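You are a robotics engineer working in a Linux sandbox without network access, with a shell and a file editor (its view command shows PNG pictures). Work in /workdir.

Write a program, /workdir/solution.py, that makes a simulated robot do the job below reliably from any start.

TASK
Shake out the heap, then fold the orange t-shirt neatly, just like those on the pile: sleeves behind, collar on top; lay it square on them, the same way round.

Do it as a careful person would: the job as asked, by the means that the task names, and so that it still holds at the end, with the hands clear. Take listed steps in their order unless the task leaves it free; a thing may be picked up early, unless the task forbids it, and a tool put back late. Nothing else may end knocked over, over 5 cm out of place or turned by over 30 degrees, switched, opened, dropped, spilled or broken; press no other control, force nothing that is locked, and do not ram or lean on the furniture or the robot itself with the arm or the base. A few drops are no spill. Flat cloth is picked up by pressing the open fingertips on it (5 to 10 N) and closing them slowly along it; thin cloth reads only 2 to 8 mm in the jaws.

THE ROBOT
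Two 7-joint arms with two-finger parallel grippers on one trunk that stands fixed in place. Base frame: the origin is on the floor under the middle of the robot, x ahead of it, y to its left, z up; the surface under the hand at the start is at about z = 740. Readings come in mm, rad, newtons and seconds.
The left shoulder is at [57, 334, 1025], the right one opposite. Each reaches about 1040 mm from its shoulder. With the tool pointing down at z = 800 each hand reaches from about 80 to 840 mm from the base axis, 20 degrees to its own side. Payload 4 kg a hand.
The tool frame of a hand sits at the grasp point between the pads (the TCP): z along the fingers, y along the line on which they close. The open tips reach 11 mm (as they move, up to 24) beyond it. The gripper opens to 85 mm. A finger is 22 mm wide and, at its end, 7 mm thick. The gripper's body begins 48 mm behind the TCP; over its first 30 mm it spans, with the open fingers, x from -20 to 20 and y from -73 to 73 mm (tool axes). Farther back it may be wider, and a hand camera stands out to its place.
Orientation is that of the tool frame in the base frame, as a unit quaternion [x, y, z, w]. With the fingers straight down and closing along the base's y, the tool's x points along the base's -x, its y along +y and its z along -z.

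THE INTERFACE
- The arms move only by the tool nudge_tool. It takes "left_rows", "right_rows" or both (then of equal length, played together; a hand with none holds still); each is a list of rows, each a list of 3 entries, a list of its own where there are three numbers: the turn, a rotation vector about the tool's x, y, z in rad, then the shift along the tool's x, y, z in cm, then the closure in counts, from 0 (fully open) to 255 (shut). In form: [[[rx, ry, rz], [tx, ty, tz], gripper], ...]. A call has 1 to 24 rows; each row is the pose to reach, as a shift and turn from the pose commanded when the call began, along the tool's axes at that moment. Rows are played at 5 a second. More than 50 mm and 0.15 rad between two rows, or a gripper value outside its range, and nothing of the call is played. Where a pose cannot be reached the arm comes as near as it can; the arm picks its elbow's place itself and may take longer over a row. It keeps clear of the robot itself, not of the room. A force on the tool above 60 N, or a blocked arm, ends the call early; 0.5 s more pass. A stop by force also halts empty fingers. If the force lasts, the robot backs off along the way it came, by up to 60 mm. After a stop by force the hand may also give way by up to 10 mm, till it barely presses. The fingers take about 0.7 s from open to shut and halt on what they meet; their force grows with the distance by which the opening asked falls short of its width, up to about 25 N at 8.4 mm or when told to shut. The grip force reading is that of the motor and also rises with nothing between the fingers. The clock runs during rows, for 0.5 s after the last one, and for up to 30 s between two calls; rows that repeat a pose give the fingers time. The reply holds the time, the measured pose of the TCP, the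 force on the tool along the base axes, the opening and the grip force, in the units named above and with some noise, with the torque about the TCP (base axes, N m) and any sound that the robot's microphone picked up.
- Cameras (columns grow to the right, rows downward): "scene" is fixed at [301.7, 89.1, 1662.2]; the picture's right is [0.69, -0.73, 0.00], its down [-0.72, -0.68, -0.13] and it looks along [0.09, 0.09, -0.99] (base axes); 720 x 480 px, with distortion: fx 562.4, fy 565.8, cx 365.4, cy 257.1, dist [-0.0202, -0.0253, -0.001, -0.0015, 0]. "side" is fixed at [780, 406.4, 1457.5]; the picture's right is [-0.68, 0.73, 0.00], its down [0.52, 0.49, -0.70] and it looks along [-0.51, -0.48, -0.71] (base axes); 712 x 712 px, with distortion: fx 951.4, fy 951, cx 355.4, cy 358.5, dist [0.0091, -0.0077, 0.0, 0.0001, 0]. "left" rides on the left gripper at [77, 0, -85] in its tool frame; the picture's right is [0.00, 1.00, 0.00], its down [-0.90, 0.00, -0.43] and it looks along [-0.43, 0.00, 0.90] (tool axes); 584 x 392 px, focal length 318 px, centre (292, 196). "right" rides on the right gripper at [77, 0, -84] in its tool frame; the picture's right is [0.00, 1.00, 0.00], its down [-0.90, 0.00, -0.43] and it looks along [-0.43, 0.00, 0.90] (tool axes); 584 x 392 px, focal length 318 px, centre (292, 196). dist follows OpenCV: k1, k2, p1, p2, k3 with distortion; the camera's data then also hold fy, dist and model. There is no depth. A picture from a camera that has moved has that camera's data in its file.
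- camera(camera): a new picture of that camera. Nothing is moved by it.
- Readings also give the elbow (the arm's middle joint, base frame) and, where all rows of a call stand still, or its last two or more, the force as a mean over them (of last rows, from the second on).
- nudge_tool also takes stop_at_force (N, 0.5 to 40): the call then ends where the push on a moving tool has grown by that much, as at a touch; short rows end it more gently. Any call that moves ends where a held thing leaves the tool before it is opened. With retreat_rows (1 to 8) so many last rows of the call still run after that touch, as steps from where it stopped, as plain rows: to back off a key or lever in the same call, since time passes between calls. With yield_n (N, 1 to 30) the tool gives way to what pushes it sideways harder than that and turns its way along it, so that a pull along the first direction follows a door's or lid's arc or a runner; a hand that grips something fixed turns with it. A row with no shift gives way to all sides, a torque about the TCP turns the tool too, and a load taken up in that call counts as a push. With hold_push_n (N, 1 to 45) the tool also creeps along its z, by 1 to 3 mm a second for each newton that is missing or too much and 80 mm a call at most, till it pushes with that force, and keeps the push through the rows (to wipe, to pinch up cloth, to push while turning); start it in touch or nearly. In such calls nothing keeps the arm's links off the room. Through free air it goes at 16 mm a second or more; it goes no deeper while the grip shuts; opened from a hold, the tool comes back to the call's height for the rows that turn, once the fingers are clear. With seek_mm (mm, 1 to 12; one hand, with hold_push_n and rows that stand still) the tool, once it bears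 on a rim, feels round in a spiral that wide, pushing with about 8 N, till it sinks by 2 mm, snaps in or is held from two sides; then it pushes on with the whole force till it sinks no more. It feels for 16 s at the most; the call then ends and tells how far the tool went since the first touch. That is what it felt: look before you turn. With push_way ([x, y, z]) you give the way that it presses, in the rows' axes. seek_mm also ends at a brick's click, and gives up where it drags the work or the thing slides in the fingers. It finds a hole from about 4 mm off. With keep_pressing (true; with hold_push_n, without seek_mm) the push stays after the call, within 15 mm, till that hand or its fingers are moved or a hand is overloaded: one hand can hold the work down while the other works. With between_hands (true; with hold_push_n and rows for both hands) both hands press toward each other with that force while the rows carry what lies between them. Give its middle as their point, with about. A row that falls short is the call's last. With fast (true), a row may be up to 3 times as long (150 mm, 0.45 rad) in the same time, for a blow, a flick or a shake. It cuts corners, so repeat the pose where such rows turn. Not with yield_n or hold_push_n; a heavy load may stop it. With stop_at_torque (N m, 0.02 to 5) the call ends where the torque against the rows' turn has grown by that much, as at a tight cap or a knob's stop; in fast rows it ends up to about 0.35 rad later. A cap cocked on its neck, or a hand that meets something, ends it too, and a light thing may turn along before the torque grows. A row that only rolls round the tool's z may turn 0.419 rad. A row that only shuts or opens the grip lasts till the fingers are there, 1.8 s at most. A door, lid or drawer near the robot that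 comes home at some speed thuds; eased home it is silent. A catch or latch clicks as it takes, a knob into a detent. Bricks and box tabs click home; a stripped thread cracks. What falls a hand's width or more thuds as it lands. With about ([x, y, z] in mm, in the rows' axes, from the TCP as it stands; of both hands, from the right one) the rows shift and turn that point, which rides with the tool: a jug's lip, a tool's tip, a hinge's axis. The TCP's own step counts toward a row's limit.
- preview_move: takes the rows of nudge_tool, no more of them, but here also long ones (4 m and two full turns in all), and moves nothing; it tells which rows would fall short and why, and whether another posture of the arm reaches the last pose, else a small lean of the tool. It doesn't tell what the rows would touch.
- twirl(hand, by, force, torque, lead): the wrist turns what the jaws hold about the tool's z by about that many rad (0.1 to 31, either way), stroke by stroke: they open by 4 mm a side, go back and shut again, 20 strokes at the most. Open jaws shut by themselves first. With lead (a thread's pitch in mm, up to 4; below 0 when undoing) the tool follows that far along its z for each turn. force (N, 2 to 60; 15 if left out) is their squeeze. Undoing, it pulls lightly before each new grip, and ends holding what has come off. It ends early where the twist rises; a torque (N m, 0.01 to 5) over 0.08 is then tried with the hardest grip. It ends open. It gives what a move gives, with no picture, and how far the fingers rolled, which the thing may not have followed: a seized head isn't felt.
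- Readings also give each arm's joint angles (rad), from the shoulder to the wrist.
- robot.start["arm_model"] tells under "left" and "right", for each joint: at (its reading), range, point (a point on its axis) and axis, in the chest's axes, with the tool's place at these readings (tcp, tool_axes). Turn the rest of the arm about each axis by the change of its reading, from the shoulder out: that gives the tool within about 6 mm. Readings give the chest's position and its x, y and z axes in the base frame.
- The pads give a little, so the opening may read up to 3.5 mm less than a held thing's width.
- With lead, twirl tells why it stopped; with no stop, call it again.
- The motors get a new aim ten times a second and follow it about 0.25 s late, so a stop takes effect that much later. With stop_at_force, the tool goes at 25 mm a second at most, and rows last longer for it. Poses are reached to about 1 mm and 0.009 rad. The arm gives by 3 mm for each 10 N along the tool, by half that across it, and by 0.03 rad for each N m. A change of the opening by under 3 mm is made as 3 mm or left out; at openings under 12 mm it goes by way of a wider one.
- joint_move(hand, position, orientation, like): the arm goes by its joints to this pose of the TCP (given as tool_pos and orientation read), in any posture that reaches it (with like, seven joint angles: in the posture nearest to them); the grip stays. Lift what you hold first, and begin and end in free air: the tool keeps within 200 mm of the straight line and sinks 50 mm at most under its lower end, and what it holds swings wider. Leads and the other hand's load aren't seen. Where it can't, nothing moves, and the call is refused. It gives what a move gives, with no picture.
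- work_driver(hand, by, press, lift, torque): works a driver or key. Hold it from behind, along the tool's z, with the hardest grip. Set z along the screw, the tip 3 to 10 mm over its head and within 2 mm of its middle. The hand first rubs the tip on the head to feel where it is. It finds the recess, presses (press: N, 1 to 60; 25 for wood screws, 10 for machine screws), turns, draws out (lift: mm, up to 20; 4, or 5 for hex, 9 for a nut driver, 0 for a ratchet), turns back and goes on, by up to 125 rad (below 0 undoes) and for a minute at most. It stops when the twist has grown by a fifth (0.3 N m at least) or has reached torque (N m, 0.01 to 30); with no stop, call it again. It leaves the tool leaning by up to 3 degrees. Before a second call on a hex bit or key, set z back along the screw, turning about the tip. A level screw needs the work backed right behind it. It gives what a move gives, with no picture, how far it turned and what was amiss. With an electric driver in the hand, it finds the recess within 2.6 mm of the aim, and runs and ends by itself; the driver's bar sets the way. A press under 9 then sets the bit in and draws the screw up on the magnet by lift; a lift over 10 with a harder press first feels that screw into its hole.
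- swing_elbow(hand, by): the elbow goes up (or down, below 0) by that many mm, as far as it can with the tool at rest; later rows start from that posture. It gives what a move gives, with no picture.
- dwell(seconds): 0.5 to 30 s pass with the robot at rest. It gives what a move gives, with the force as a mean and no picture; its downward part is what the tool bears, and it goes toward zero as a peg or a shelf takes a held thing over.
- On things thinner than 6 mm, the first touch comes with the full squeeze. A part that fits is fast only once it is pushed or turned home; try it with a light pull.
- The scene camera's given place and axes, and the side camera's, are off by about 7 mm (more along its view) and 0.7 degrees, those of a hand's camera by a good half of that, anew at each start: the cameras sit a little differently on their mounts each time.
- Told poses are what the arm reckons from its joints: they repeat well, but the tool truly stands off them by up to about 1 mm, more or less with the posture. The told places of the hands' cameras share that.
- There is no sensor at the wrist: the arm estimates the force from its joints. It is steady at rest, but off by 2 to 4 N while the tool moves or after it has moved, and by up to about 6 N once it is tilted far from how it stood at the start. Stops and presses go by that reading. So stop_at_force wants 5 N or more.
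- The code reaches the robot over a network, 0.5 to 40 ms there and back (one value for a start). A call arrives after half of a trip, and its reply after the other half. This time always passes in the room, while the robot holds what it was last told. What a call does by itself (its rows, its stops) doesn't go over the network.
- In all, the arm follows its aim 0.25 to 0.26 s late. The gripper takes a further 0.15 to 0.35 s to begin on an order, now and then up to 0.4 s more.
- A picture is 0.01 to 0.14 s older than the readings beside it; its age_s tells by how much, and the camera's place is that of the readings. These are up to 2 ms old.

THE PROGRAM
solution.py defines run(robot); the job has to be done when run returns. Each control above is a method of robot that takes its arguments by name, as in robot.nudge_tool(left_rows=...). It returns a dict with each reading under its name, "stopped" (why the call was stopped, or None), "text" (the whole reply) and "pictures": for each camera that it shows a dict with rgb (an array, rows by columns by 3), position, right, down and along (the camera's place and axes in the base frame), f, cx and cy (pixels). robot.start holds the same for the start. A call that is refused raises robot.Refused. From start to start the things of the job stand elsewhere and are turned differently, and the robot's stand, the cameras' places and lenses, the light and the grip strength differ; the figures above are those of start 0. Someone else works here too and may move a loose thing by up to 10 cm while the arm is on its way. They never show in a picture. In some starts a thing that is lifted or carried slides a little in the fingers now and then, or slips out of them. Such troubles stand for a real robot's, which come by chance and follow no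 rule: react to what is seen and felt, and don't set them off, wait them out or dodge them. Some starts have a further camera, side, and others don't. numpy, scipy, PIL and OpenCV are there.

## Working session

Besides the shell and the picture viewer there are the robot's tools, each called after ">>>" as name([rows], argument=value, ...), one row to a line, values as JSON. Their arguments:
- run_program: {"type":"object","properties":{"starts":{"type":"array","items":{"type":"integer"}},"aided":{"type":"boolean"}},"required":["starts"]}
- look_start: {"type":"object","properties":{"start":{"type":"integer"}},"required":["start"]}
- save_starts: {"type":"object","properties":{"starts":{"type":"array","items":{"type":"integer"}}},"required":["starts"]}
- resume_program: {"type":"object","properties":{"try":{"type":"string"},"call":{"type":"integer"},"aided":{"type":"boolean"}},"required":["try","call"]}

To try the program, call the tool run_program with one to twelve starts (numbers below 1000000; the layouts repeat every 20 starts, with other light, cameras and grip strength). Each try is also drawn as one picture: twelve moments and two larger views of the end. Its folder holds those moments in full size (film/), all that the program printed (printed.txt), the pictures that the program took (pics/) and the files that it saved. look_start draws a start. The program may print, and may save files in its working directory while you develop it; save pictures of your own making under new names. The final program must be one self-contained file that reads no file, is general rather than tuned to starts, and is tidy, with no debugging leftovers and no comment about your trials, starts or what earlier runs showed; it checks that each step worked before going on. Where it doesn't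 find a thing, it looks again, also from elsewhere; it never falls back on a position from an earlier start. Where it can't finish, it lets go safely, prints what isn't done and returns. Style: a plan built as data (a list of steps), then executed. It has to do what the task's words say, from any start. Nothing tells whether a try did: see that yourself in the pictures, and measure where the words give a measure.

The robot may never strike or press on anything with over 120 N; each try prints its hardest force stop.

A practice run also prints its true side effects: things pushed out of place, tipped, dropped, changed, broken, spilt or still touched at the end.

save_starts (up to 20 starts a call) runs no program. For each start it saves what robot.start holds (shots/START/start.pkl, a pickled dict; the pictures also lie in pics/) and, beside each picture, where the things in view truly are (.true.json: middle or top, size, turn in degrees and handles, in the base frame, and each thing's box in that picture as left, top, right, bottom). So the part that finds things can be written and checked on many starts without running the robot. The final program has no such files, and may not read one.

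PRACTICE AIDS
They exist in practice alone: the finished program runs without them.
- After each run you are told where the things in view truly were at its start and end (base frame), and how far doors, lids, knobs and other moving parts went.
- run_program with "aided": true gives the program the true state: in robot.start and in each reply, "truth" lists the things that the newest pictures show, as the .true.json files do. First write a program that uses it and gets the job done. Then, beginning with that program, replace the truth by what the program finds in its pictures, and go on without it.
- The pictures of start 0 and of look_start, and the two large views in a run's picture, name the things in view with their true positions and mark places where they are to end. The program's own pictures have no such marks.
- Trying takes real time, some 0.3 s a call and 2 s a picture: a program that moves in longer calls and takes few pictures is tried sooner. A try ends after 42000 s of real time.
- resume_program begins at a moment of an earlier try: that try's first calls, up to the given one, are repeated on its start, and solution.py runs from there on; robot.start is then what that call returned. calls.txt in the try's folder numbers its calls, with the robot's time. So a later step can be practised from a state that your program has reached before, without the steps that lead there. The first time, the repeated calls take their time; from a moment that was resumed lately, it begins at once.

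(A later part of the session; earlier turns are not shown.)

View /workdir/view/a.png

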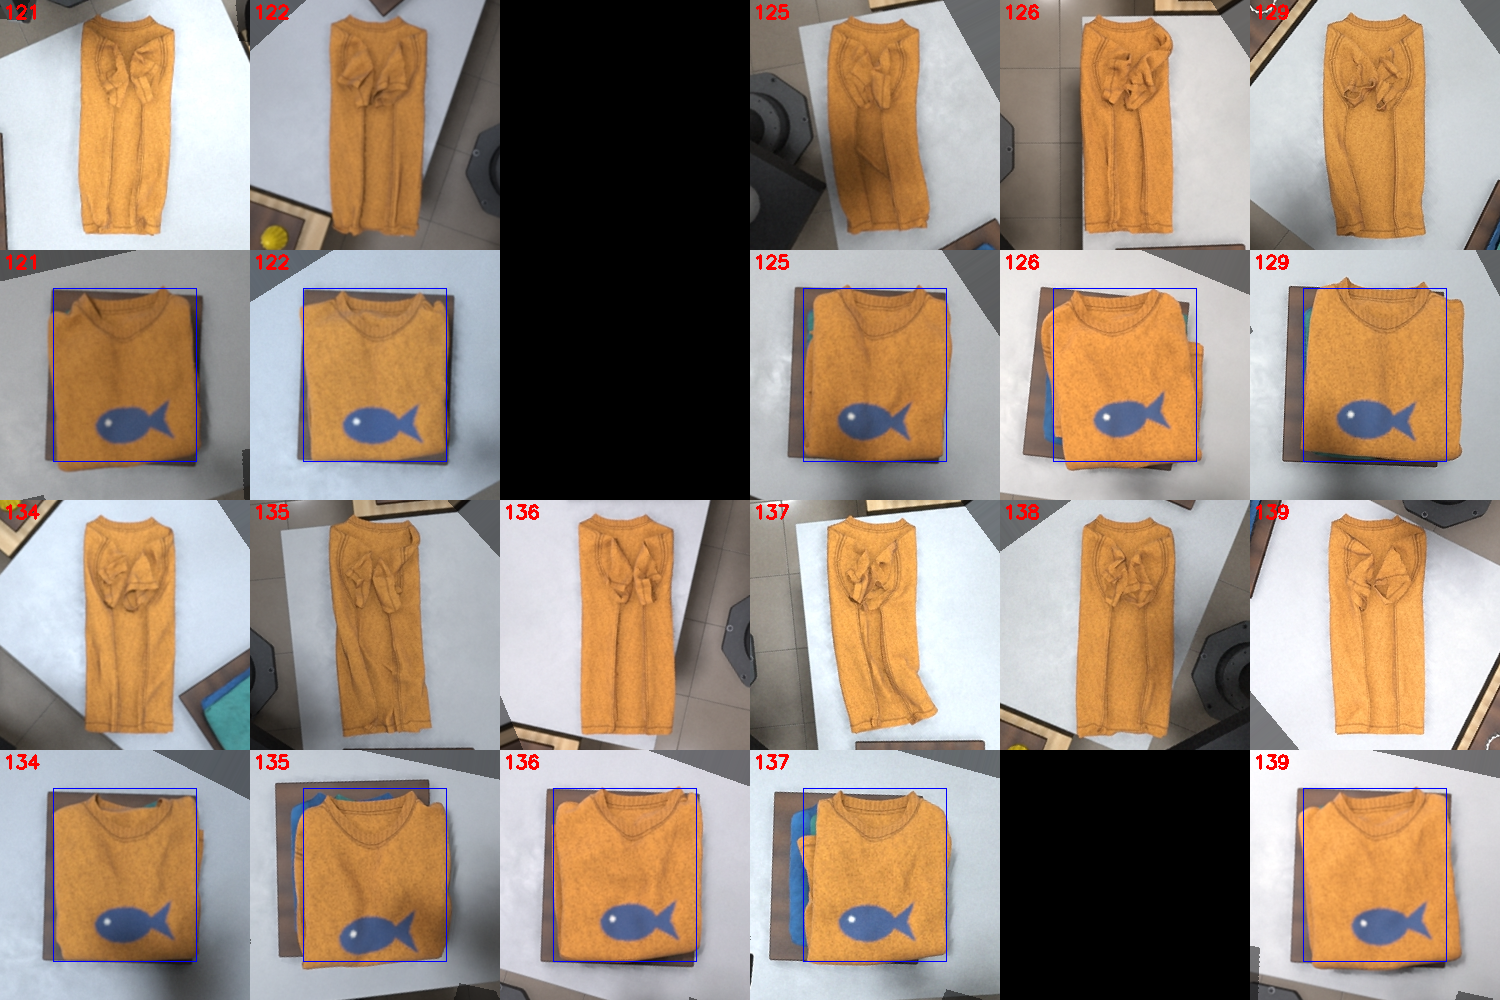

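```bash
cd /workdir && cat src/a_geo.py src/b_arms.py src/c_see.py
```

```text
import bisect
from collections import namedtuple
from contextlib import contextmanager, suppress

import cv2
import numpy as np
from scipy import ndimage
from scipy.optimize import least_squares
from scipy.spatial.transform import Rotation
from scipy.stats import theilslopes

# ---------------------------------------------------------------- geometry
# A hand's pose is [x, y, z, yaw, lean_x, lean_y, opening]: the place of the
# fingertips, the bearing of the camera's side and the lean of the fingers away
# from straight down. The jaws close across the yaw.

TABLE = 740.0
HANDS = ("left", "right")
SIDE = {"left": 1, "right": -1}
OTHER = {"left": "right", "right": "left"}
SHOULDER = {hand: np.array([60.0, 330.0 * SIDE[hand], 1025.0]) for hand in HANDS}
UPPER_ARM, FOREARM, WRIST = 420.8, 314.3, 309.4
JOINT_LIMITS = np.array([3.05, 2.2, 3.05, 2.53, 3.05, 2.04, 3.05])
OPEN = 85.0
ACROSS = np.pi / 2
UP = np.array([0.0, 0.0, 1.0])


def norm(v):
    return np.linalg.norm(v, axis=-1)


def unit(v):
    return v / np.maximum(norm(v), 1e-9)[..., None]


def heading(angle):
    return np.stack([np.cos(angle), np.sin(angle)], -1)


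def bearing(v):
    return np.arctan2(v[..., 1], v[..., 0])


def wrap(angle):
    return (angle + np.pi) % (2 * np.pi) - np.pi


def lattice(*axes):
    return np.stack(np.meshgrid(*axes), -1).reshape(-1, len(axes))


def place(frame, points):
    """Points given as (along, to the left of) a frame [x, y, angle], in base coordinates."""
    frame, points = np.asarray(frame, float), np.asarray(points, float)
    return (frame[..., :2] + points[..., :1] * heading(frame[..., 2])
            + points[..., 1:2] * heading(frame[..., 2] + np.pi / 2))


def local(frame, points):
    """The inverse of place."""
    return place([0, 0, -frame[2]], np.asarray(points, float)[..., :2] - frame[:2])


def facing_back(frame, along):
    """The frame that stands this far along another and points the other way."""
    return np.r_[place(frame, (along, 0)), frame[2] + np.pi]


def turn(axis, angle):
    """Rotation matrices about the y (1) or z (2) axis."""
    i, j = (axis + 1) % 3, (axis + 2) % 3
    matrix = np.zeros(np.shape(angle) + (3, 3))
    matrix[..., axis, axis] = 1
    matrix[..., i, i] = matrix[..., j, j] = np.cos(angle)
    matrix[..., j, i] = np.sin(angle)
    matrix[..., i, j] = -matrix[..., j, i]
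    return matrix


def tool_axes(pose):
    way = bearing(pose[..., 4:6])
    return (turn(2, way) @ turn(1, -norm(pose[..., 4:6])) @ turn(2, pose[..., 3] - way)) * [1, -1, -1]


def tip_length(opening):
    """How far the fingertips reach beyond the TCP."""
    return 24.3 - 57.15 * (1 - np.sqrt(1 - ((opening / 2 - 5) / 57.15) ** 2))


def tcp_of(pose):
    return pose[..., :3] - tool_axes(pose)[..., 2] * tip_length(pose[..., 6:7])


def posture(hand, pose, swivel):
    """Joint angles, elbow and spare reach at these poses, the elbow swung out by swivel."""
    axes, shoulder, side = tool_axes(pose), SHOULDER[hand], SIDE[hand]
    wrist = tcp_of(pose) - WRIST * axes[..., 2]
    span, line = norm(wrist - shoulder), unit(wrist - shoulder)
    above = unit(UP - line * line[..., 2:])
    swivel = np.asarray(swivel, float)[..., None]
    bend = above * np.cos(swivel) + side * np.cross(above, line) * np.sin(swivel)
    cosine = np.clip((UPPER_ARM**2 + span**2 - FOREARM**2) / (2 * UPPER_ARM * span), -1, 1)[..., None]
    upper = line * cosine + bend * np.sqrt(1 - cosine**2)
    elbow = shoulder + UPPER_ARM * upper
    angles, link = [], np.eye(3)
    for way in (upper, unit(wrist - elbow), axes[..., 2]):
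        way = np.einsum("...ji,...j->...i", link, way)
        angles += [bearing(way), np.arccos(np.clip(way[..., 2], -1, 1))]
        link = link @ turn(2, angles[-2]) @ turn(1, angles[-1])
    angles.append(bearing(np.einsum("...ji,...j->...i", link, -axes[..., 0])))
    joints = np.stack(angles, -1) * [-side, 1, side, 1, side, 1, side]
    backward = np.abs(joints[..., :1]) + np.abs(joints[..., 2:3]) > np.pi
    joints[..., :3] = np.where(backward, wrap(joints[..., :3] * [1, -1, 1] + [np.pi, 0, np.pi]), joints[..., :3])
    return joints, elbow, UPPER_ARM + FOREARM - span


def strain(joints, spare):
    """0 for an easy posture, 1 or more for one that is too near a limit."""
    room = (JOINT_LIMITS - np.abs(joints)).min(-1)
    return np.maximum(np.maximum((0.5 - room) / 0.35, (60 - spare) / 45), 0)


TOOL_BALLS = np.array([[0, 0, 5, 20], [0, 0, -30, 32], [0, 30, -65, 36], [0, -30, -65, 36],
                       [70, 0, -100, 36], [0, 0, -120, 48], [0, 0, -180, 50], [0, 0, -245, 50]], float)
BALL_RADII = np.r_[TOOL_BALLS[:, 3], np.full(9, 55.0), np.full(3, 62.0)]


def arm_balls(hand, tcp, axes, elbow):
    """The middles of the balls that enclose an arm, from the fingers to the foot."""
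    shoulder, wrist = SHOULDER[hand], tcp - WRIST * axes[..., 2]
    balls = [tcp + axes @ ball[:3] for ball in TOOL_BALLS]
    balls += [wrist + (elbow - wrist) * part for part in (0, 0.25, 0.5, 0.75)]
    balls += [elbow + (shoulder - elbow) * part for part in (0, 0.2, 0.4, 0.6, 0.8)]
    balls += [shoulder - UP * drop for drop in (0, 70, 140)]
    return np.stack(np.broadcast_arrays(*balls), -2)


def arm_gap(left, right):
    """The free distance between two arms' balls."""
    squares = (left**2).sum(-1)[..., None] + (right**2).sum(-1)[..., None, :] - 2 * left @ np.swapaxes(right, -1, -2)
    return (np.sqrt(np.maximum(squares, 0)) - BALL_RADII[:, None] - BALL_RADII).min((-1, -2))


# ------------------------------------------------------------------ motion

class Setback(Exception):
    """A step did not go as it should, and may be tried again."""


class Untidy(Setback):
    """The shirt does not lie as it should by now, and has to be laid flat again."""


def parked(hand):
    return np.array([380, 430 * SIDE[hand], 1080, 0, 0.3, 0, OPEN])


class Arms:
    """Moves the two hands and keeps their last readings."""

    def __init__(self, robot):
        self.robot, self.reading = robot, robot.start
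        self.opening = dict.fromkeys(HANDS, OPEN)

    def read(self, hand, name):
        return np.array(self.reading[f"{hand}_{name}"], float)

    def axes(self, hand):
        return Rotation.from_quat(self.read(hand, "orientation")).as_matrix()

    def balls(self, hand):
        return arm_balls(hand, self.read(hand, "tool_pos"), self.axes(hand), self.read(hand, "elbow"))

    def pose(self, hand, near_yaw=0.0):
        axes, opening = self.axes(hand), self.opening[hand]
        lean = unit(axes[:2, 2]) * np.arccos(np.clip(-axes[2, 2], -1, 1))
        upright = Rotation.from_rotvec([-lean[1], lean[0], 0]).apply(axes[:, 0])
        tip = self.read(hand, "tool_pos") + axes[:, 2] * tip_length(opening)
        return np.r_[tip, near_yaw + wrap(bearing(upright) - near_yaw), lean, opening]

    def rows(self, hand, poses):
        tcp, axes = self.read(hand, "tool_pos"), self.axes(hand)
        turns = Rotation.from_matrix(axes.T @ tool_axes(poses)).as_rotvec()
        shifts = (tcp_of(poses) - tcp) @ axes / 10
        closures = np.round(255 * (1 - poses[:, 6] / OPEN))
        return [[a.tolist(), b.tolist(), int(c)] for a, b, c in zip(turns, shifts, closures)]

    def move(self, paths, fast=False, **stops):
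        """Takes each hand through its poses, the hands in step. Tells why it stopped, if it did."""
        paths = {hand: np.atleast_2d(path) for hand, path in paths.items()}
        paths = {hand: np.vstack([self.pose(hand, path[0, 3]), path]) for hand, path in paths.items()}
        counts = 1
        for path in paths.values():
            steps = np.diff(path, axis=0)
            turning = np.hypot(np.abs(steps[:, 3]) + 0.3 * norm(steps[:, 4:6]), norm(steps[:, 4:6]))
            needed = np.maximum(norm(np.diff(tcp_of(path), axis=0)) / 44, turning / 0.13) / (3 if fast else 1)
            counts = np.maximum(counts, np.ceil(needed).astype(int))
        marks = np.concatenate([leg + np.arange(1, n + 1) / n for leg, n in enumerate(counts)])
        for first in range(0, len(marks), 24):
            poses = {hand: np.stack([np.interp(marks[first:first + 24], np.arange(len(path)), column)
                                     for column in path.T], -1) for hand, path in paths.items()}
            try:
                self.reading = self.robot.nudge_tool(
                    fast=fast, **stops, **{f"{hand}_rows": self.rows(hand, part) for hand, part in poses.items()})
            except self.robot.Refused as refusal:
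                return f"refused: {refusal}"
            self.opening.update({hand: part[-1, 6] for hand, part in poses.items()})
            if self.reading["stopped"]:
                return self.reading["stopped"]
            if any(self.miss(hand, part[-1]) > 90 for hand, part in poses.items()):
                return "a hand fell short"
        return None

    def miss(self, hand, pose):
        """How far a hand is from a pose, a turn of 0.01 rad counting as 1 mm."""
        off = Rotation.from_matrix(self.axes(hand).T @ tool_axes(pose)).magnitude()
        return norm(self.read(hand, "tool_pos") - tcp_of(pose)) + 100 * off

    def way_is_clear(self, hand, pose):
        """Whether the straight way to a pose keeps off the other arm."""
        poses = np.linspace(self.pose(hand, pose[3]), pose, 16)
        elbows = posture(hand, poses, 0.4)[1]
        elbows += np.linspace(self.read(hand, "elbow") - elbows[0], 0, len(poses))
        gaps = arm_gap(arm_balls(hand, tcp_of(poses), tool_axes(poses), elbows), self.balls(OTHER[hand]))
        return gaps.min() > min(gaps[0], gaps[-1], 30) - 8

    def travel(self, hand, pose, swivel=0.4, slack=60):
        """Takes an empty hand through free air to a pose, with its elbow within slack of its place."""
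        joints, elbow, _ = posture(hand, pose, swivel)

        def there():
            angles = self.read(hand, "joint angles")
            return (self.miss(hand, pose) < 8 and norm(self.read(hand, "elbow") - elbow) < slack
                    and np.abs(angles - joints).max() < slack / 40 and abs(angles[0]) + abs(angles[2]) < 3.8)

        if not there() and abs(joints[6] - self.read(hand, "joint angles")[6]) < 2.0 and self.way_is_clear(hand, pose):
            self.move({hand: [pose, pose]}, fast=True)
        if not there():
            try:
                self.reading = self.robot.joint_move(
                    hand=hand, position=tcp_of(pose).tolist(), like=joints.tolist(),
                    orientation=Rotation.from_matrix(tool_axes(pose)).as_quat().tolist())
            except self.robot.Refused as refusal:
                if self.miss(hand, pose) > 25:
                    raise Setback(f"the {hand} arm found no way: {refusal}")
        if self.opening[hand] != pose[6]:
            self.move({hand: pose})

    def park(self, hand):
        """Takes a hand out of the way; the other one goes first if it bars the way there."""
        if not self.way_is_clear(hand, parked(hand)) and self.way_is_clear(OTHER[hand], parked(OTHER[hand])):
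            self.travel(OTHER[hand], parked(OTHER[hand]), slack=400)
        self.travel(hand, parked(hand), slack=400)


# ------------------------------------------------------------------ seeing
# Pictures are redrawn from above on one grid that covers the robot's reach.

CELL = 2.0
GRID = np.stack(np.meshgrid(np.arange(-400, 1300, CELL), np.arange(-1400, 1400, CELL), indexing="ij"), -1)
CAMERA_ON_TOOL = np.array([77.0, 0.0, -85.0])
CAMERA_TILT = 0.445


def finger_boxes(opening):
    """The corners of boxes around the pads and knuckles, in tool axes."""
    half, tip = opening / 2, tip_length(opening)
    return [np.array([[x, side * y, z] for x in xs for y in ys for z in zs])
            for side in (-1, 1)
            for xs, ys, zs in (((-13, 13), (half - 2, half + 12), (tip - 41, tip + 2)),
                               ((-20, 20), (half - 4, 76), (-60, tip - 39)))]


def project(picture, points):
    """The pixels at which a picture shows these points; far outside it for those it cannot show."""
    offset = points - picture["position"]
    depth = np.maximum(offset @ picture["along"], 1.0)
    x, y = offset @ picture["right"] / depth, offset @ picture["down"] / depth
    if "dist" in picture:
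        k1, k2, p1, p2, k3 = picture["dist"]
        r2 = np.minimum(x * x + y * y, 1.2)
        gain = 1 + r2 * (k1 + r2 * (k2 + r2 * k3))
        x, y = (x * gain + 2 * p1 * x * y + p2 * (r2 + 2 * x * x),
                y * gain + 2 * p2 * x * y + p1 * (r2 + 2 * y * y))
    pixels = np.stack([picture["f"] * x + picture["cx"], picture.get("fy", picture["f"]) * y + picture["cy"]], -1)
    return np.clip(pixels, -9999, 9999)


class View:
    """A picture, with the parts that the robot itself hides marked."""

    def __init__(self, picture, arms, camera):
        self.picture = {key: np.asarray(value) for key, value in picture.items()}
        self.clear = np.ones(self.picture["rgb"].shape[:2], np.uint8)
        for hand in HANDS:
            balls = list(zip(arms.balls(hand), BALL_RADII))
            if hand == camera:
                balls = balls[len(TOOL_BALLS) + 1:]
                for box in finger_boxes(arms.opening[hand]):
                    self.hide(arms.read(hand, "tool_pos") + box @ arms.axes(hand).T)
            else:
                balls.append((arms.read(hand, "tool_pos") - 15 * arms.axes(hand)[:, 2], 62))
            ring = heading(np.arange(12) * np.pi / 6) @ np.array([self.picture["right"], self.picture["down"]])
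            for middle, radius in balls:
                if (middle - self.picture["position"]) @ self.picture["along"] > radius:
                    self.hide(middle + ring * radius * 1.3)

    def slips(self):
        """How what it shows on the table shifts as the camera shifts to its right and down."""
        axes, along = np.array([self.picture["right"], self.picture["down"]]), self.picture["along"]
        return (axes - axes[:, 2:] * along / along[2])[:, :2].T

    def correct(self, shift):
        self.picture["position"] = self.picture["position"] + shift @ np.array([self.picture["right"], self.picture["down"]])

    def hide(self, points):
        cv2.fillConvexPoly(self.clear, cv2.convexHull(project(self.picture, points).astype(np.int32)), 0)

    def overhead(self, height=3.0, points=GRID):
        """The colours of these points at a height over the table, and which of them are in view."""
        points = np.concatenate([points, np.full(points.shape[:-1] + (1,), TABLE + height)], -1)
        pixels = project(self.picture, points).astype(np.float32)
        colours = cv2.remap(self.picture["rgb"], pixels, None, cv2.INTER_LINEAR, borderMode=cv2.BORDER_REPLICATE)
        seen = cv2.remap(self.clear, pixels, None, cv2.INTER_NEAREST) > 0
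        return colours.astype(np.float32) + 2, seen


def is_orange(colours):
    red, green, blue = np.moveaxis(colours, -1, 0)
    palest = np.interp(red, (225, 255), (0.5, 0.62))
    return (blue < palest * red) & (green < 0.86 * red) & (green > 0.45 * red) & (green > 1.2 * blue) & (red > 30)


def is_blue(colours):
    red, green, blue = np.moveaxis(colours, -1, 0)
    return (blue > 1.3 * red) & (blue > 1.18 * green)


def is_teal(colours):
    red, green, blue = np.moveaxis(colours, -1, 0)
    return (red < 0.78 * green) & (blue < 1.15 * green) & (blue > 0.75 * green) & (green > 30)


def disc(radius):
    size = 2 * int(round(radius / CELL)) + 1
    return cv2.getStructuringElement(cv2.MORPH_ELLIPSE, (size, size))


def morph(mask, kind, radius):
    return cv2.morphologyEx(mask.astype(np.uint8), kind, disc(radius)) > 0


def largest(mask, least=0.0):
    """The largest connected part of a mask, its holes filled; None if it is under least mm²."""
    labels, count = ndimage.label(mask)
    sizes = np.bincount(labels.ravel(), minlength=2)[1:] * CELL**2
    return ndimage.binary_fill_holes(labels == 1 + sizes.argmax()) if count and sizes.max() >= least else None


def convex(mask):
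    filled = np.zeros(mask.shape, np.uint8)
    return cv2.fillConvexPoly(filled, cv2.convexHull(cv2.findNonZero(mask.astype(np.uint8))), 1) > 0


def eye_pose(hand, target, height, roll=0.0):
    """A pose from which the hand's camera looks down on a place, its own fingers out of the way."""
    offset = target - SHOULDER[hand][:2]
    way, out = bearing(offset), np.clip(norm(offset) - 0.15 * height, 400, 520 if roll else 620)
    lean = (CAMERA_TILT - 0.15) * heading(way + roll) + np.arctan2(norm(offset) - out, height) * heading(way)
    pose = np.r_[SHOULDER[hand][:2] + out * heading(way), TABLE + height, way + roll, lean, OPEN]
    pose[:3] += tool_axes(pose) @ (UP * tip_length(OPEN) - CAMERA_ON_TOOL)
    return pose


def sort_surfaces(colours, seen, known):
    """The bare table in a view (even, grey and joined to what is known of it), and how coloured and light all is."""
    shade = cv2.GaussianBlur(np.log(colours + 10), (0, 0), 1.0)
    even = seen & (np.hypot(*np.gradient(shade, CELL, axis=(0, 1))).max(-1) < 0.014)
    tint = shade - shade.mean(-1, keepdims=True)
    sample = tint[even & known & (colours.max(-1) < 250)]
    colouring = np.minimum(norm(tint), norm(tint - (np.median(sample, axis=0) if len(sample) else 0)))
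    labels, count = ndimage.label(morph(even & (colouring < 0.08), cv2.MORPH_OPEN, 10))
    shares = np.bincount(labels[known], minlength=count + 1)
    shares[0] = 0
    belongs = (shares >= max(shares.max(), 1)) | (shares > 0.6 * np.bincount(labels.ravel()))
    table = morph(morph(belongs[labels], cv2.MORPH_CLOSE, 10), cv2.MORPH_DILATE, 4)
    lightness = shade.mean(-1)
    return table, colouring, lightness - (np.median(lightness[table]) if table.any() else 0)


def clearance(mask):
    """For each cell, how far it lies inside the mask; below 0 outside it."""
    inside, outside = (cv2.distanceTransform(m.astype(np.uint8), cv2.DIST_L2, 5) for m in (mask, ~mask))
    return np.clip((inside - outside) * CELL, -500, 500)


def sample(field, points):
    index = np.round((points[..., :2] - GRID[0, 0]) / CELL).astype(int)
    return field[np.clip(index[..., 0], 0, field.shape[0] - 1), np.clip(index[..., 1], 0, field.shape[1] - 1)]


class Chart:
    """Where the table is free and where other things stand; the newest view of a thing counts."""

    def __init__(self):
        self.votes = np.zeros(GRID.shape[:2], int)
        self.coloured = np.zeros(GRID.shape[:2], bool)
        self.dark = np.zeros(GRID.shape[:2], bool)
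        self.to_things = self.to_edge = self.room = None

    def update(self, view, shirt):
        colours, seen = view.overhead(0.0)
        around = morph(shirt, cv2.MORPH_DILATE, 80)
        cloth = ndimage.binary_fill_holes(morph(is_orange(colours), cv2.MORPH_OPEN, 6))
        seen &= ~(morph(cloth | shirt, cv2.MORPH_DILATE, 16) & around)
        known = self.votes > 0 if self.votes.any() else around
        table, colouring, lightness = sort_surfaces(colours, seen, known)
        judged = morph(seen, cv2.MORPH_ERODE, 10)
        self.votes += judged * np.where(table, 1, -1)
        self.coloured = np.where(judged, ~table & (colouring > 0.16), self.coloured)
        self.dark = np.where(judged, ~table & (lightness < -0.55), self.dark)
        bare = largest(morph(self.votes > 0, cv2.MORPH_OPEN, 16))
        top = np.zeros_like(seen) if bare is None else convex(bare)
        things = morph(self.coloured | (self.dark & top), cv2.MORPH_OPEN, 8)
        self.to_things = clearance(~ndimage.binary_fill_holes(morph(things, cv2.MORPH_CLOSE, 40)))
        self.to_edge = clearance(top)
        self.room = np.minimum(self.to_edge, self.to_things)
```

```bash
cd /workdir && cat src/d_plan.py src/e_do.py src/f_shape.py
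```

```text
# ---------------------------------------------------------------- planning
# A track is what one hand's fingertips have to do: rows of
# [x, y, height over the table, bearing of the pinched ridge, opening, grounded, tilt].
# The tilt leans the fingers across the ridge, toward its left. Where a row is grounded,
# any further lean has to leave both fingertips on the table. A track that pinches
# begins with two rows: the open fingers set down, and the same fingers shut.
# As an edge is turned over, the tilt goes to LANDING_TILT and any twist is mirrored.
# The last row of a track is where the fingers go once they have let go.

WRIST_TO_TIP = WRIST + 24
EASY_SPAN = 680.0
THING_HEIGHT = 85.0
LANDING_TILT = -0.35
NO_WAY = 100.0


def lean_needed(hand, track, way):
    """The least lean toward a bearing that brings the wrist within easy reach."""
    offset, rise = track[..., :2] - SHOULDER[hand][:2], TABLE + track[..., 2] - SHOULDER[hand][2]
    ahead = np.maximum((offset * heading(way)).sum(-1), 1.0)
    excess = (norm(offset)**2 + rise**2 + WRIST_TO_TIP**2 - EASY_SPAN**2) / (2 * WRIST_TO_TIP)
    lean = np.arcsin(np.clip(excess / np.hypot(ahead, rise), -1, 1)) + np.arctan2(rise, ahead)
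    return np.clip(np.maximum(lean, (track[..., 2] - 220) / 450), -1, np.where(track[..., 2] < 120, 1.12, 1.5))


def way_to_reach(hand, points):
    """The bearing toward which a hand best leans: away from its shoulder, and round the other arm's foot."""
    across = np.clip((-SIDE[hand] * points[..., 1] - 100) / 200, 0, 1)
    return bearing(points - SHOULDER[hand][:2]) - SIDE[hand] * across * np.clip((370 - points[..., 0]) / 480, 0, 0.5)


def follow(hand, track, twist, slant, upright):
    """The poses for a track: the hand twisted off the ridge, slanted toward its camera, perhaps not tilted in the air."""
    turned_over = (1 - track[..., 5]) * track[..., 6] / LANDING_TILT
    yaw = track[..., 3] + twist - turned_over * wrap(2 * twist)
    way = np.where(track[..., 5] > 0, yaw, way_to_reach(hand, track[..., :2]))
    tilt = (track[..., 6] * np.maximum(1 - upright, track[..., 5]))[..., None] * heading(track[..., 3] + ACROSS)
    more = np.maximum(lean_needed(hand, track, way) - (tilt * heading(way)).sum(-1), 0)
    lean = tilt + more[..., None] * heading(way) + np.asarray(slant)[..., None] * heading(yaw)
    height = TABLE + track[..., 2] + 10 * np.sin(norm(lean)) + track[..., 4] / 2 * np.abs(track[..., 6] * np.cos(twist))
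    return np.stack(np.broadcast_arrays(track[..., 0], track[..., 1], height, yaw,
                                        lean[..., 0], lean[..., 1], track[..., 4]), -1)


STYLES = np.array([(twist, slant, upright, swivel) for twist in np.arange(-12, 12) * np.pi / 12
                   for slant in (0, -0.3, 0.3) for upright in (0, 1) for swivel in (0.45, 0.0, 0.9)])


def styles_for(hand, track, fussiness, chart):
    """The ways for one hand to follow a track, the best first: their costs, styles and arm balls."""
    styles = STYLES if track[-2, 6] else STYLES[STYLES[:, 2] == 0]
    twist, slant, upright, swivel = styles.T[..., None]
    poses = follow(hand, track, twist, slant, upright)
    joints, elbows, spare = posture(hand, poses, swivel)
    balls = arm_balls(hand, tcp_of(poses), tool_axes(poses), elbows)
    worst = strain(joints, spare).max(-1)
    swing = np.abs(np.diff(joints[..., 4:], axis=1)).max((1, 2))
    low = balls[..., 2] - BALL_RADII - TABLE
    crowding = np.minimum(BALL_RADII - sample(chart.to_things, balls), THING_HEIGHT - low).max((1, 2))
    fingertips = place(poses[:, :1, [0, 1, 3]], lattice([-11, 11], [-1, 1]) * [1, track[0, 4] / 2 + 7])
    finger_room = sample(chart.to_things, fingertips).min(-1) if track[0, 2] < 20 else np.inf
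    cost = (fussiness * np.sin(twist[:, 0])**2 + 0.3 * np.abs(slant[:, 0]) + 0.8 * upright[:, 0]
            + 0.2 * np.abs(swivel[:, 0] - 0.45) + 2 * worst**2 + 0.1 * np.abs(joints[..., 6]).max(-1)
            + (norm(poses[..., 4:6]) * track[:, 5]).max(-1)**4
            + (np.maximum(crowding, 0) / 25)**2 + np.maximum(12 - finger_room, 0) / 8
            + NO_WAY * ((worst > 1) | (swing > 2) | (low[..., 2:].min((1, 2)) < 0) | (finger_room < 0)))
    best = np.argsort(cost)[:(cost < NO_WAY).sum()]
    return cost[best], styles[best], balls[best]


def share_out(tracks, fussiness, chart, orders=(HANDS, HANDS[::-1])):
    """Gives two tracks to the hands. Returns the cost and, by hand, its track and style."""
    best = NO_WAY, None
    for order in orders:
        given = dict(zip(order, tracks))
        if any((norm(track[:, :2] - SHOULDER[hand][:2]) > 1060).any() for hand, track in given.items()):
            continue
        (left_costs, left_styles, left_balls), (right_costs, right_styles, right_balls) = (
            styles_for(hand, given[hand], fussiness, chart) for hand in HANDS)
        sums = left_costs[:, None] + right_costs
        ranking = np.argsort(sums, axis=None)[:2400]
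        for first in range(0, len(ranking), 60):
            i, j = np.unravel_index(ranking[first:first + 60], sums.shape)
            if sums[i[0], j[0]] > best[0] - 0.1:
                break
            gaps = arm_gap(left_balls[i], right_balls[j]).min(-1)
            costs = sums[i, j] + (np.maximum(50 - gaps, 0) / 30)**2 + NO_WAY * (gaps < 10)
            k = costs.argmin()
            if costs[k] < best[0]:
                best = costs[k], {"left": (given["left"], left_styles[i[k]]),
                                  "right": (given["right"], right_styles[j[k]])}
    return best


def give_to_one(track, fussiness, chart):
    """Gives a track to the hand that follows it best. Returns the cost and the job."""
    best = NO_WAY, None
    for hand in HANDS:
        costs, styles, _ = styles_for(hand, track, fussiness, chart)
        if len(costs) and costs[0] < best[0]:
            best = costs[0], {hand: (track, styles[0])}
    return best


def cost_of(option):
    return option[0]


def cheapest(options, purpose):
    """The option of least cost, without that cost; each begins with its cost and its job."""
    options = [option for option in options if option[1]]
    if not options:
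        raise Setback(f"the arms have no way to {purpose}")
    return min(options, key=cost_of)[1:]


# ---------------------------------------------------------------- handling
# A job gives each working hand its track and the style in which it follows it.

HOVER = 110.0


def poses_of(job, rows=slice(None)):
    return {hand: follow(hand, track[rows], *style[:3]) for hand, (track, style) in job.items()}


def raised(pose, rise, opening=None):
    return np.r_[pose[:2], pose[2] + rise, pose[3:6], pose[6] if opening is None else opening]


def staging(job, room):
    """For each hand an easy pose near the one over the start of its track, the arms about this much room apart."""
    shifts, poses, costs, balls = lattice(*[np.arange(-120, 121, 40)] * 2), {}, [], []
    for hand, (track, (*style, swivel)) in job.items():
        poses[hand] = raised(follow(hand, track[0], *style), HOVER + 50) + np.pad(shifts, ((0, 0), (0, 5)))
        joints, elbows, spare = posture(hand, poses[hand], swivel)
        costs.append(2 * strain(joints, spare)**4 + norm(shifts) / 150)
        balls.append(arm_balls(hand, tcp_of(poses[hand]), tool_axes(poses[hand]), elbows))
    cost = costs[0]
    if len(job) == 2:
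        cost = np.add.outer(*costs) + (np.maximum(room - arm_gap(balls[0][:, None], balls[1]), 0) / 50)**2
    return {hand: poses[hand][i] for hand, i in zip(job, np.unravel_index(cost.argmin(), cost.shape))}


def approach(arms, job):
    """Brings the hands near the starts of their tracks one by one, and from there over them together."""
    def stage(order, room):
        poses = staging(job, room)
        for hand in order:
            if hand in job:
                arms.travel(hand, poses[hand], swivel=job[hand][1][3])
            else:
                arms.park(hand)

    order = sorted(HANDS, key=lambda hand: (hand in job, -arms.miss(hand, parked(hand))))
    try:
        stage(order, 140)
    except Setback:
        for hand in order[::-1]:
            arms.park(hand)
        stage(order[::-1], 220)
    arms.move({hand: raised(pose, HOVER) for hand, pose in poses_of(job, 0).items()})


def press(arms, job, deeper=0.0):
    """Sets the open fingertips down on the cloth."""
    starts = poses_of(job, 0)
    trouble = arms.move({hand: [raised(pose, rise) for rise in (30, 14, 3, -deeper)] for hand, pose in starts.items()})
    if trouble or any(arms.miss(hand, pose) > 30 or arms.pose(hand)[2] > pose[2] + 13 for hand, pose in starts.items()):
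        raise Setback(f"the fingers did not get down on the cloth: {trouble or 'a hand fell short'}")


def pinch(arms, job):
    """Presses the fingertips on the cloth and closes them slowly along it; a hand that stays empty presses harder."""
    for deeper in (0, 2, 3.5):
        press(arms, job, deeper)
        paths = {}
        for hand, (opened, shut) in poses_of(job, slice(2)).items():
            parts = np.r_[np.linspace(0, 1 - 13 / opened[6], 4)[1:], 1].repeat(3)
            paths[hand] = raised(opened, -deeper) + parts[:, None] * (shut - opened)
        if arms.move(paths) or any(arms.read(hand, "width") > 13 for hand in job):
            arms.move({hand: [raised(path[-1], 3 + deeper)] * 3 for hand, path in paths.items()})
        if any(arms.read(hand, "width") > 20 for hand in job):
            raise Setback("the fingers did not shut")
        job = {hand: work for hand, work in job.items() if arms.read(hand, "width") < 0.8}
        if not job:
            return
        arms.move({hand: [raised(paths[hand][-1], 20)] + [raised(pose, 30)] * 4 for hand, pose in poses_of(job, 0).items()})
    raise Setback("the fingers took no cloth")


def carry(arms, job, rows=slice(2, -1)):
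    trouble = arms.move(poses_of(job, rows))
    if trouble:
        raise Setback(f"the cloth did not come along: {trouble}")


def stretch(arms, job, row, width):
    """Draws the hands apart at a row till the cloth is taut, or to a width, and widens the tracks to match."""
    tracks = [track for track, _ in job.values()]
    across = tracks[0][row, :2] - tracks[1][row, :2]
    outward = [np.r_[side * unit(across) / 2, np.zeros(5)] for side in (1, -1)]
    gains = np.arange(0, max(width - norm(across), 1), 5.0)[:, None]
    arms.move({hand: follow(hand, track[row] + gains * way, *style[:3])
               for (hand, (track, style)), way in zip(job.items(), outward)}, stop_at_force=4.5)
    gain = norm(arms.pose("left")[:2] - arms.pose("right")[:2]) - norm(across) - 16
    for track, way in zip(tracks, outward):
        track[row:] += gain * way


def shake(arms, job, row, way):
    """Flaps what the hands hold to and fro along a bearing."""
    swing, dip = np.r_[45 * heading(way), np.zeros(5)], np.r_[0, 0, 25, np.zeros(4)]
    trouble = arms.move({hand: [pose + swing, pose + swing, pose - swing - dip, pose - swing - dip] * 2 + [pose] * 2
                         for hand, pose in poses_of(job, row).items()}, fast=True)
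    if trouble:
        raise Setback(f"the shaking went wrong: {trouble}")


def put_down(arms, job):
    """After a mishap, lowers what is still held: back along the tracks if it has not come far, else on to their ends."""
    hand, poses = next(iter(poses_of(job).items()))
    row = 1 + norm(poses[1:-1, :3] - arms.pose(hand)[:3]).argmin()
    if any(arms.read(hand, "width") > 0.8 for hand in job):
        arms.move(poses_of(job, slice(row, 0, -1) if row <= 4 else slice(row, -1)), stop_at_force=20)


def let_go(arms, ends):
    """Opens the fingers a little where they are, draws them off to these poses, opens them wide and lifts them."""
    paths = {}
    for hand, end in ends.items():
        pose = arms.pose(hand, end[3])
        sinking, wide = end[6] / 2 * abs(arms.axes(hand)[2, 1]), max(end[6], 58)
        paths[hand] = ([raised(pose, sinking + rise, end[6]) for rise in (1, 2, 3, 3)] + [end]
                       + [raised(end, rise, wide) for rise in (4, 8, 10, 12, HOVER)])
    if arms.move(paths):
        for hand, path in paths.items():
            arms.move({hand: path[-1]})


def withdraw(arms):
    """Opens and lifts any hand that is shut or low, wherever it is."""
    ends = {hand: raised(pose, 40, max(pose[6], 40)) for hand in HANDS
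            if (pose := arms.pose(hand))[6] < 20 or pose[2] < TABLE + 100}
    if ends:
        let_go(arms, ends)


# ------------------------------------------------------------------ shapes
# The shirt's frame stands on the middle of its hem and points to its collar.
# A folded shirt's frame stands on its middle and points to its collar too.

BODY_HALF, ARMPIT, SHIRT_LENGTH, PRINT_TO_TOP = 159.0, 255.0, 432.0, 177.0
FOLDED_HALF, FOLDED_LENGTH, PILE_HEIGHT = 94.0, 228.0, 54.0


def stroke(*corners):
    """Points every few mm along a line through these corners."""
    corners = np.array(corners, float)
    return np.vstack([np.linspace(a, b, int(norm(b - a) / 8) + 2)[:-1] for a, b in zip(corners, corners[1:])])


def both_sides(points):
    return np.vstack([points, points * [1, -1]])


HEM = both_sides(stroke((0, 0), (3, 130)))
FLANK = stroke((25, BODY_HALF), (ARMPIT - 25, BODY_HALF))
NECKLINE = both_sides(stroke((419, 0), (421, 25), (SHIRT_LENGTH, 50), (420, 60), (410, 85)))
SHOULDER_LINE = stroke((410, 85), (390, 135))
FOLDED = both_sides(stroke((-110, 0), (-108, 70), (-98, 85), (0, 90), (88, 91), (98, 64), (110, 52), (101, 25), (100, 0)))
COLLAR_ARC = both_sides(stroke((42, 0), (47, 22), (62, 40), (80, 50)))


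def fit_outline(mask, outline, guesses):
    """The frame that lays an outline best along a mask's edge, and how far off it lies on average."""
    field = clearance(mask)

    def offsets(frame):
        index = (place(frame[..., None, :], outline) - GRID[0, 0]) / CELL
        return ndimage.map_coordinates(field, np.moveaxis(index, -1, 0), order=1, mode="nearest")

    def misfit(frame):
        return np.minimum(np.abs(offsets(frame)), 30).mean(-1)

    guesses = np.atleast_2d(guesses)
    fits = np.array([least_squares(offsets, guess, x_scale=[1, 1, 0.005], loss="cauchy", f_scale=5).x
                     for guess in guesses[np.argsort(misfit(guesses))[:6]]])
    return fits[misfit(fits).argmin()], misfit(fits).min()


def guesses_around(mask):
    """Frames at all angles on the middle of a mask."""
    return np.c_[np.tile(GRID[mask].mean(0), (72, 1)), np.arange(72) * np.pi / 36]


def extent(mask, frame, starts, way):
    """How far a mask reaches from each of these places of a frame, in a direction of that frame."""
    lengths = np.arange(-120, 320.0)
    points = np.array(starts, float)[..., None, :] + lengths[:, None] * way
    return np.where(sample(mask, place(frame, points)), lengths, lengths[0]).max(-1)


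def edge(mask, frame, along, side):
    """How far out to a side a mask's edge lies, at these places along a frame."""
    return extent(mask, frame, np.c_[along, np.zeros(len(along))], (0, side))


def midline(mask, frame, along):
    return (edge(mask, frame, along, 1) - edge(mask, frame, along, -1)) / 2


def tip_of(mask, point, depth):
    """The middle of what a mask has within some depth of a point on its edge."""
    cells = GRID[mask]
    return cells[norm(cells - point) < depth].mean(0)


def hull_of(mask):
    return GRID[tuple(cv2.convexHull(cv2.findNonZero(mask.astype(np.uint8)))[:, 0, ::-1].T)]


def corners_of(mask, count):
    """The corners that matter most to a mask's hull, in their order round it."""
    hull = hull_of(mask)
    while len(hull) > count:
        sides = np.stack([np.roll(hull, 1, axis=0) - hull, np.roll(hull, -1, axis=0) - hull], 1)
        hull = np.delete(hull, np.abs(np.linalg.det(sides)).argmin(), axis=0)
    return hull


def farthest_tips(mask):
    hull = hull_of(mask)
    spans = norm(hull[:, None] - hull)
    return [tip_of(mask, hull[i], 31) for i in np.unravel_index(spans.argmax(), spans.shape)]


def find_hem(mask):
    """The frame in which a mask ends like the lower part of a shirt, and its misfit."""
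    field = ndimage.gaussian_filter(clearance(mask), 8)
    inward = bearing(np.stack(np.gradient(field), -1))
    rim = mask & ~morph(mask, cv2.MORPH_ERODE, 2)
    guesses = np.c_[GRID[rim], inward[rim]][::3]
    return fit_outline(mask, np.vstack([HEM, both_sides(FLANK[FLANK[:, 0] < 170])]), guesses)


def end_corner(mask, frame, side, slope=1.0):
    """The corner on one side of the end that a frame points away from."""
    cells = local(frame, GRID[mask])
    cells = cells[cells[:, 0] < cells[:, 0].min() + 120]
    return place(frame, cells[(side * cells[:, 1] - slope * cells[:, 0]).argmax()])


def end_grips(mask, frame):
    """Where to pinch the left and right corners of the end that a frame points away from."""
    return [tip_of(mask, end_corner(mask, frame, side), 27) for side in (1, -1)]


def print_of(colours, mask):
    """Where the blue print on the shirt's front shows; None if it does not."""
    printed = morph(morph(mask, cv2.MORPH_ERODE, 4) & is_blue(colours), cv2.MORPH_OPEN, 4)
    return GRID[printed].mean(0) if printed.sum() * CELL**2 > 300 else None


def find_collar(colours, mask, frame):
    """How much darker than its surroundings the collar's arc is on a folded shirt, and how far it lies to the left."""
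    shade = np.log(colours.mean(-1) + 1)
    dip = cv2.GaussianBlur(shade, (0, 0), 4.0) - cv2.GaussianBlur(shade, (0, 0), 1.0)
    shifts = lattice(np.arange(-20, 21, 2.0), np.arange(-30, 31, 2.0))
    contrasts = sample(np.minimum(dip, 0.08) * mask, place(frame, COLLAR_ARC + shifts[:, None])).mean(-1)
    return contrasts.max(), shifts[(contrasts - 0.0005 * np.abs(shifts[:, 1])).argmax(), 1]


def find_pile(colours, mask):
    """The frame of the pile's top shirt, turned toward the end that shows the collar, and its misfit."""
    fit = fit_outline(mask, FOLDED, guesses_around(mask))
    fits = fit, fit_outline(mask, FOLDED, fit[0] + [0, 0, np.pi])
    return min(fits, key=lambda fit: fit[1] - 100 * find_collar(colours, mask, fit[0])[0])


def packet_edges(mask, frame):
    """How far a folded shirt's left side, fold and right side lie from its middle, at every 10 mm going round it."""
    along, across = np.arange(-90, 71, 10.0), np.arange(70, -71, -10.0)
    return [edge(mask, frame, along[::-1], 1), extent(mask, frame, np.c_[0 * across, across], (-1, 0)),
            edge(mask, frame, along, -1)]


def find_packet(colours, mask):
    """The frame of the folded shirt, turned away from the end with the print."""
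    guesses, printed = guesses_around(mask), print_of(colours, mask)
    if printed is None:
        raise Untidy("the front of the folded shirt does not show")
    frame, _ = fit_outline(mask, FOLDED, guesses[np.cos(guesses[:, 2] - bearing(guesses[0, :2] - printed)) > 0.7])
    for _ in range(2):
        frame[2] -= np.mean([theilslopes(distances)[0] / 10 for distances in packet_edges(mask, frame)])
        left, fold, right = map(np.median, packet_edges(mask, frame))
        frame[:2] = place(frame, ((local(frame, GRID[mask])[:, 0].max() - fold) / 2, (left - right) / 2))
    return frame


def packet_flaws(colours, mask, frame):
    """By how many mm a folded shirt is beyond each limit of neatness; below 0 where it is within it."""
    length, width = np.ptp(local(frame, GRID[mask]), axis=0)
    left, fold, right = edges = packet_edges(mask, frame)
    return {"is too long or too short": abs(length - FOLDED_LENGTH) - 25,
            "is too wide": width - 2 * FOLDED_HALF - 25,
            "is too narrow": 2 * FOLDED_HALF - np.median(left) - np.median(right) - 25,
            "has a part sticking out": max(distances.max() - np.median(distances) for distances in edges) - 15,
            "has its collar end bunched up": PRINT_TO_TOP - 25 - length / 2 + local(frame, print_of(colours, mask))[0],
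            "has its collar off the middle": abs(find_collar(colours, mask, frame)[1]) - 25}


def find_shirt(mask, guess, creases):
    """The frame of the shirt lying flat with these known creases, its misfit, and the sides not yet folded in."""
    outline = [HEM[np.abs(HEM[:, 1]) < 60], NECKLINE[np.abs(NECKLINE[:, 1]) < 65], *creases]
    guesses = guess + lattice([-30, 0, 30], [-30, 0, 30], [-0.15, 0, 0.15])
    widths = {side: np.median(edge(mask, guess, np.arange(150, 251, 10), side)) for side in (1, -1)}
    open_sides = sorted(widths, key=widths.get)[np.digitize(sum(widths.values()), [283, 215]):]
    for side in open_sides:
        outline += [part * [1, side] for part in (HEM[HEM[:, 1] > 70], FLANK, SHOULDER_LINE)]
    return *fit_outline(mask, np.vstack(outline), guesses), open_sides


def shoulder_misfit(mask, frame):
    """How much the lines of the open shirt's two shoulders differ in shape."""
    left, right = (extent(mask, frame, lattice([300], side * np.arange(45, 136, 10)), (1, 0)) for side in (1, -1))
    return np.ptp(left - right)


def strip_axis(mask, frame, along):
    """How far to the left the middle of the strip lies, at these places along its frame."""
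    ends = [np.median(midline(mask, frame, middle + np.arange(-50, 51, 10))) for middle in (70, 330)]
    return np.polyval(np.polyfit((70, 330), ends, 1), along)


def strip_flaws(mask, frame):
    """By how many mm the shirt with both sides folded in is beyond each limit; below 0 where it is within it."""
    along = np.arange(10, 391, 10)
    axis = strip_axis(mask, frame, along)
    halves = np.array([edge(mask, frame, along, side) - side * axis for side in (1, -1)])
    shoulders = np.median(halves[:, along > 220])
    return {"is too wide or too narrow": 2 * abs(shoulders - FOLDED_HALF) - 25,
            "has a part sticking out": halves.max() - shoulders - 17,
            "has its collar off the middle": abs(axis[-1]) - 23}
```

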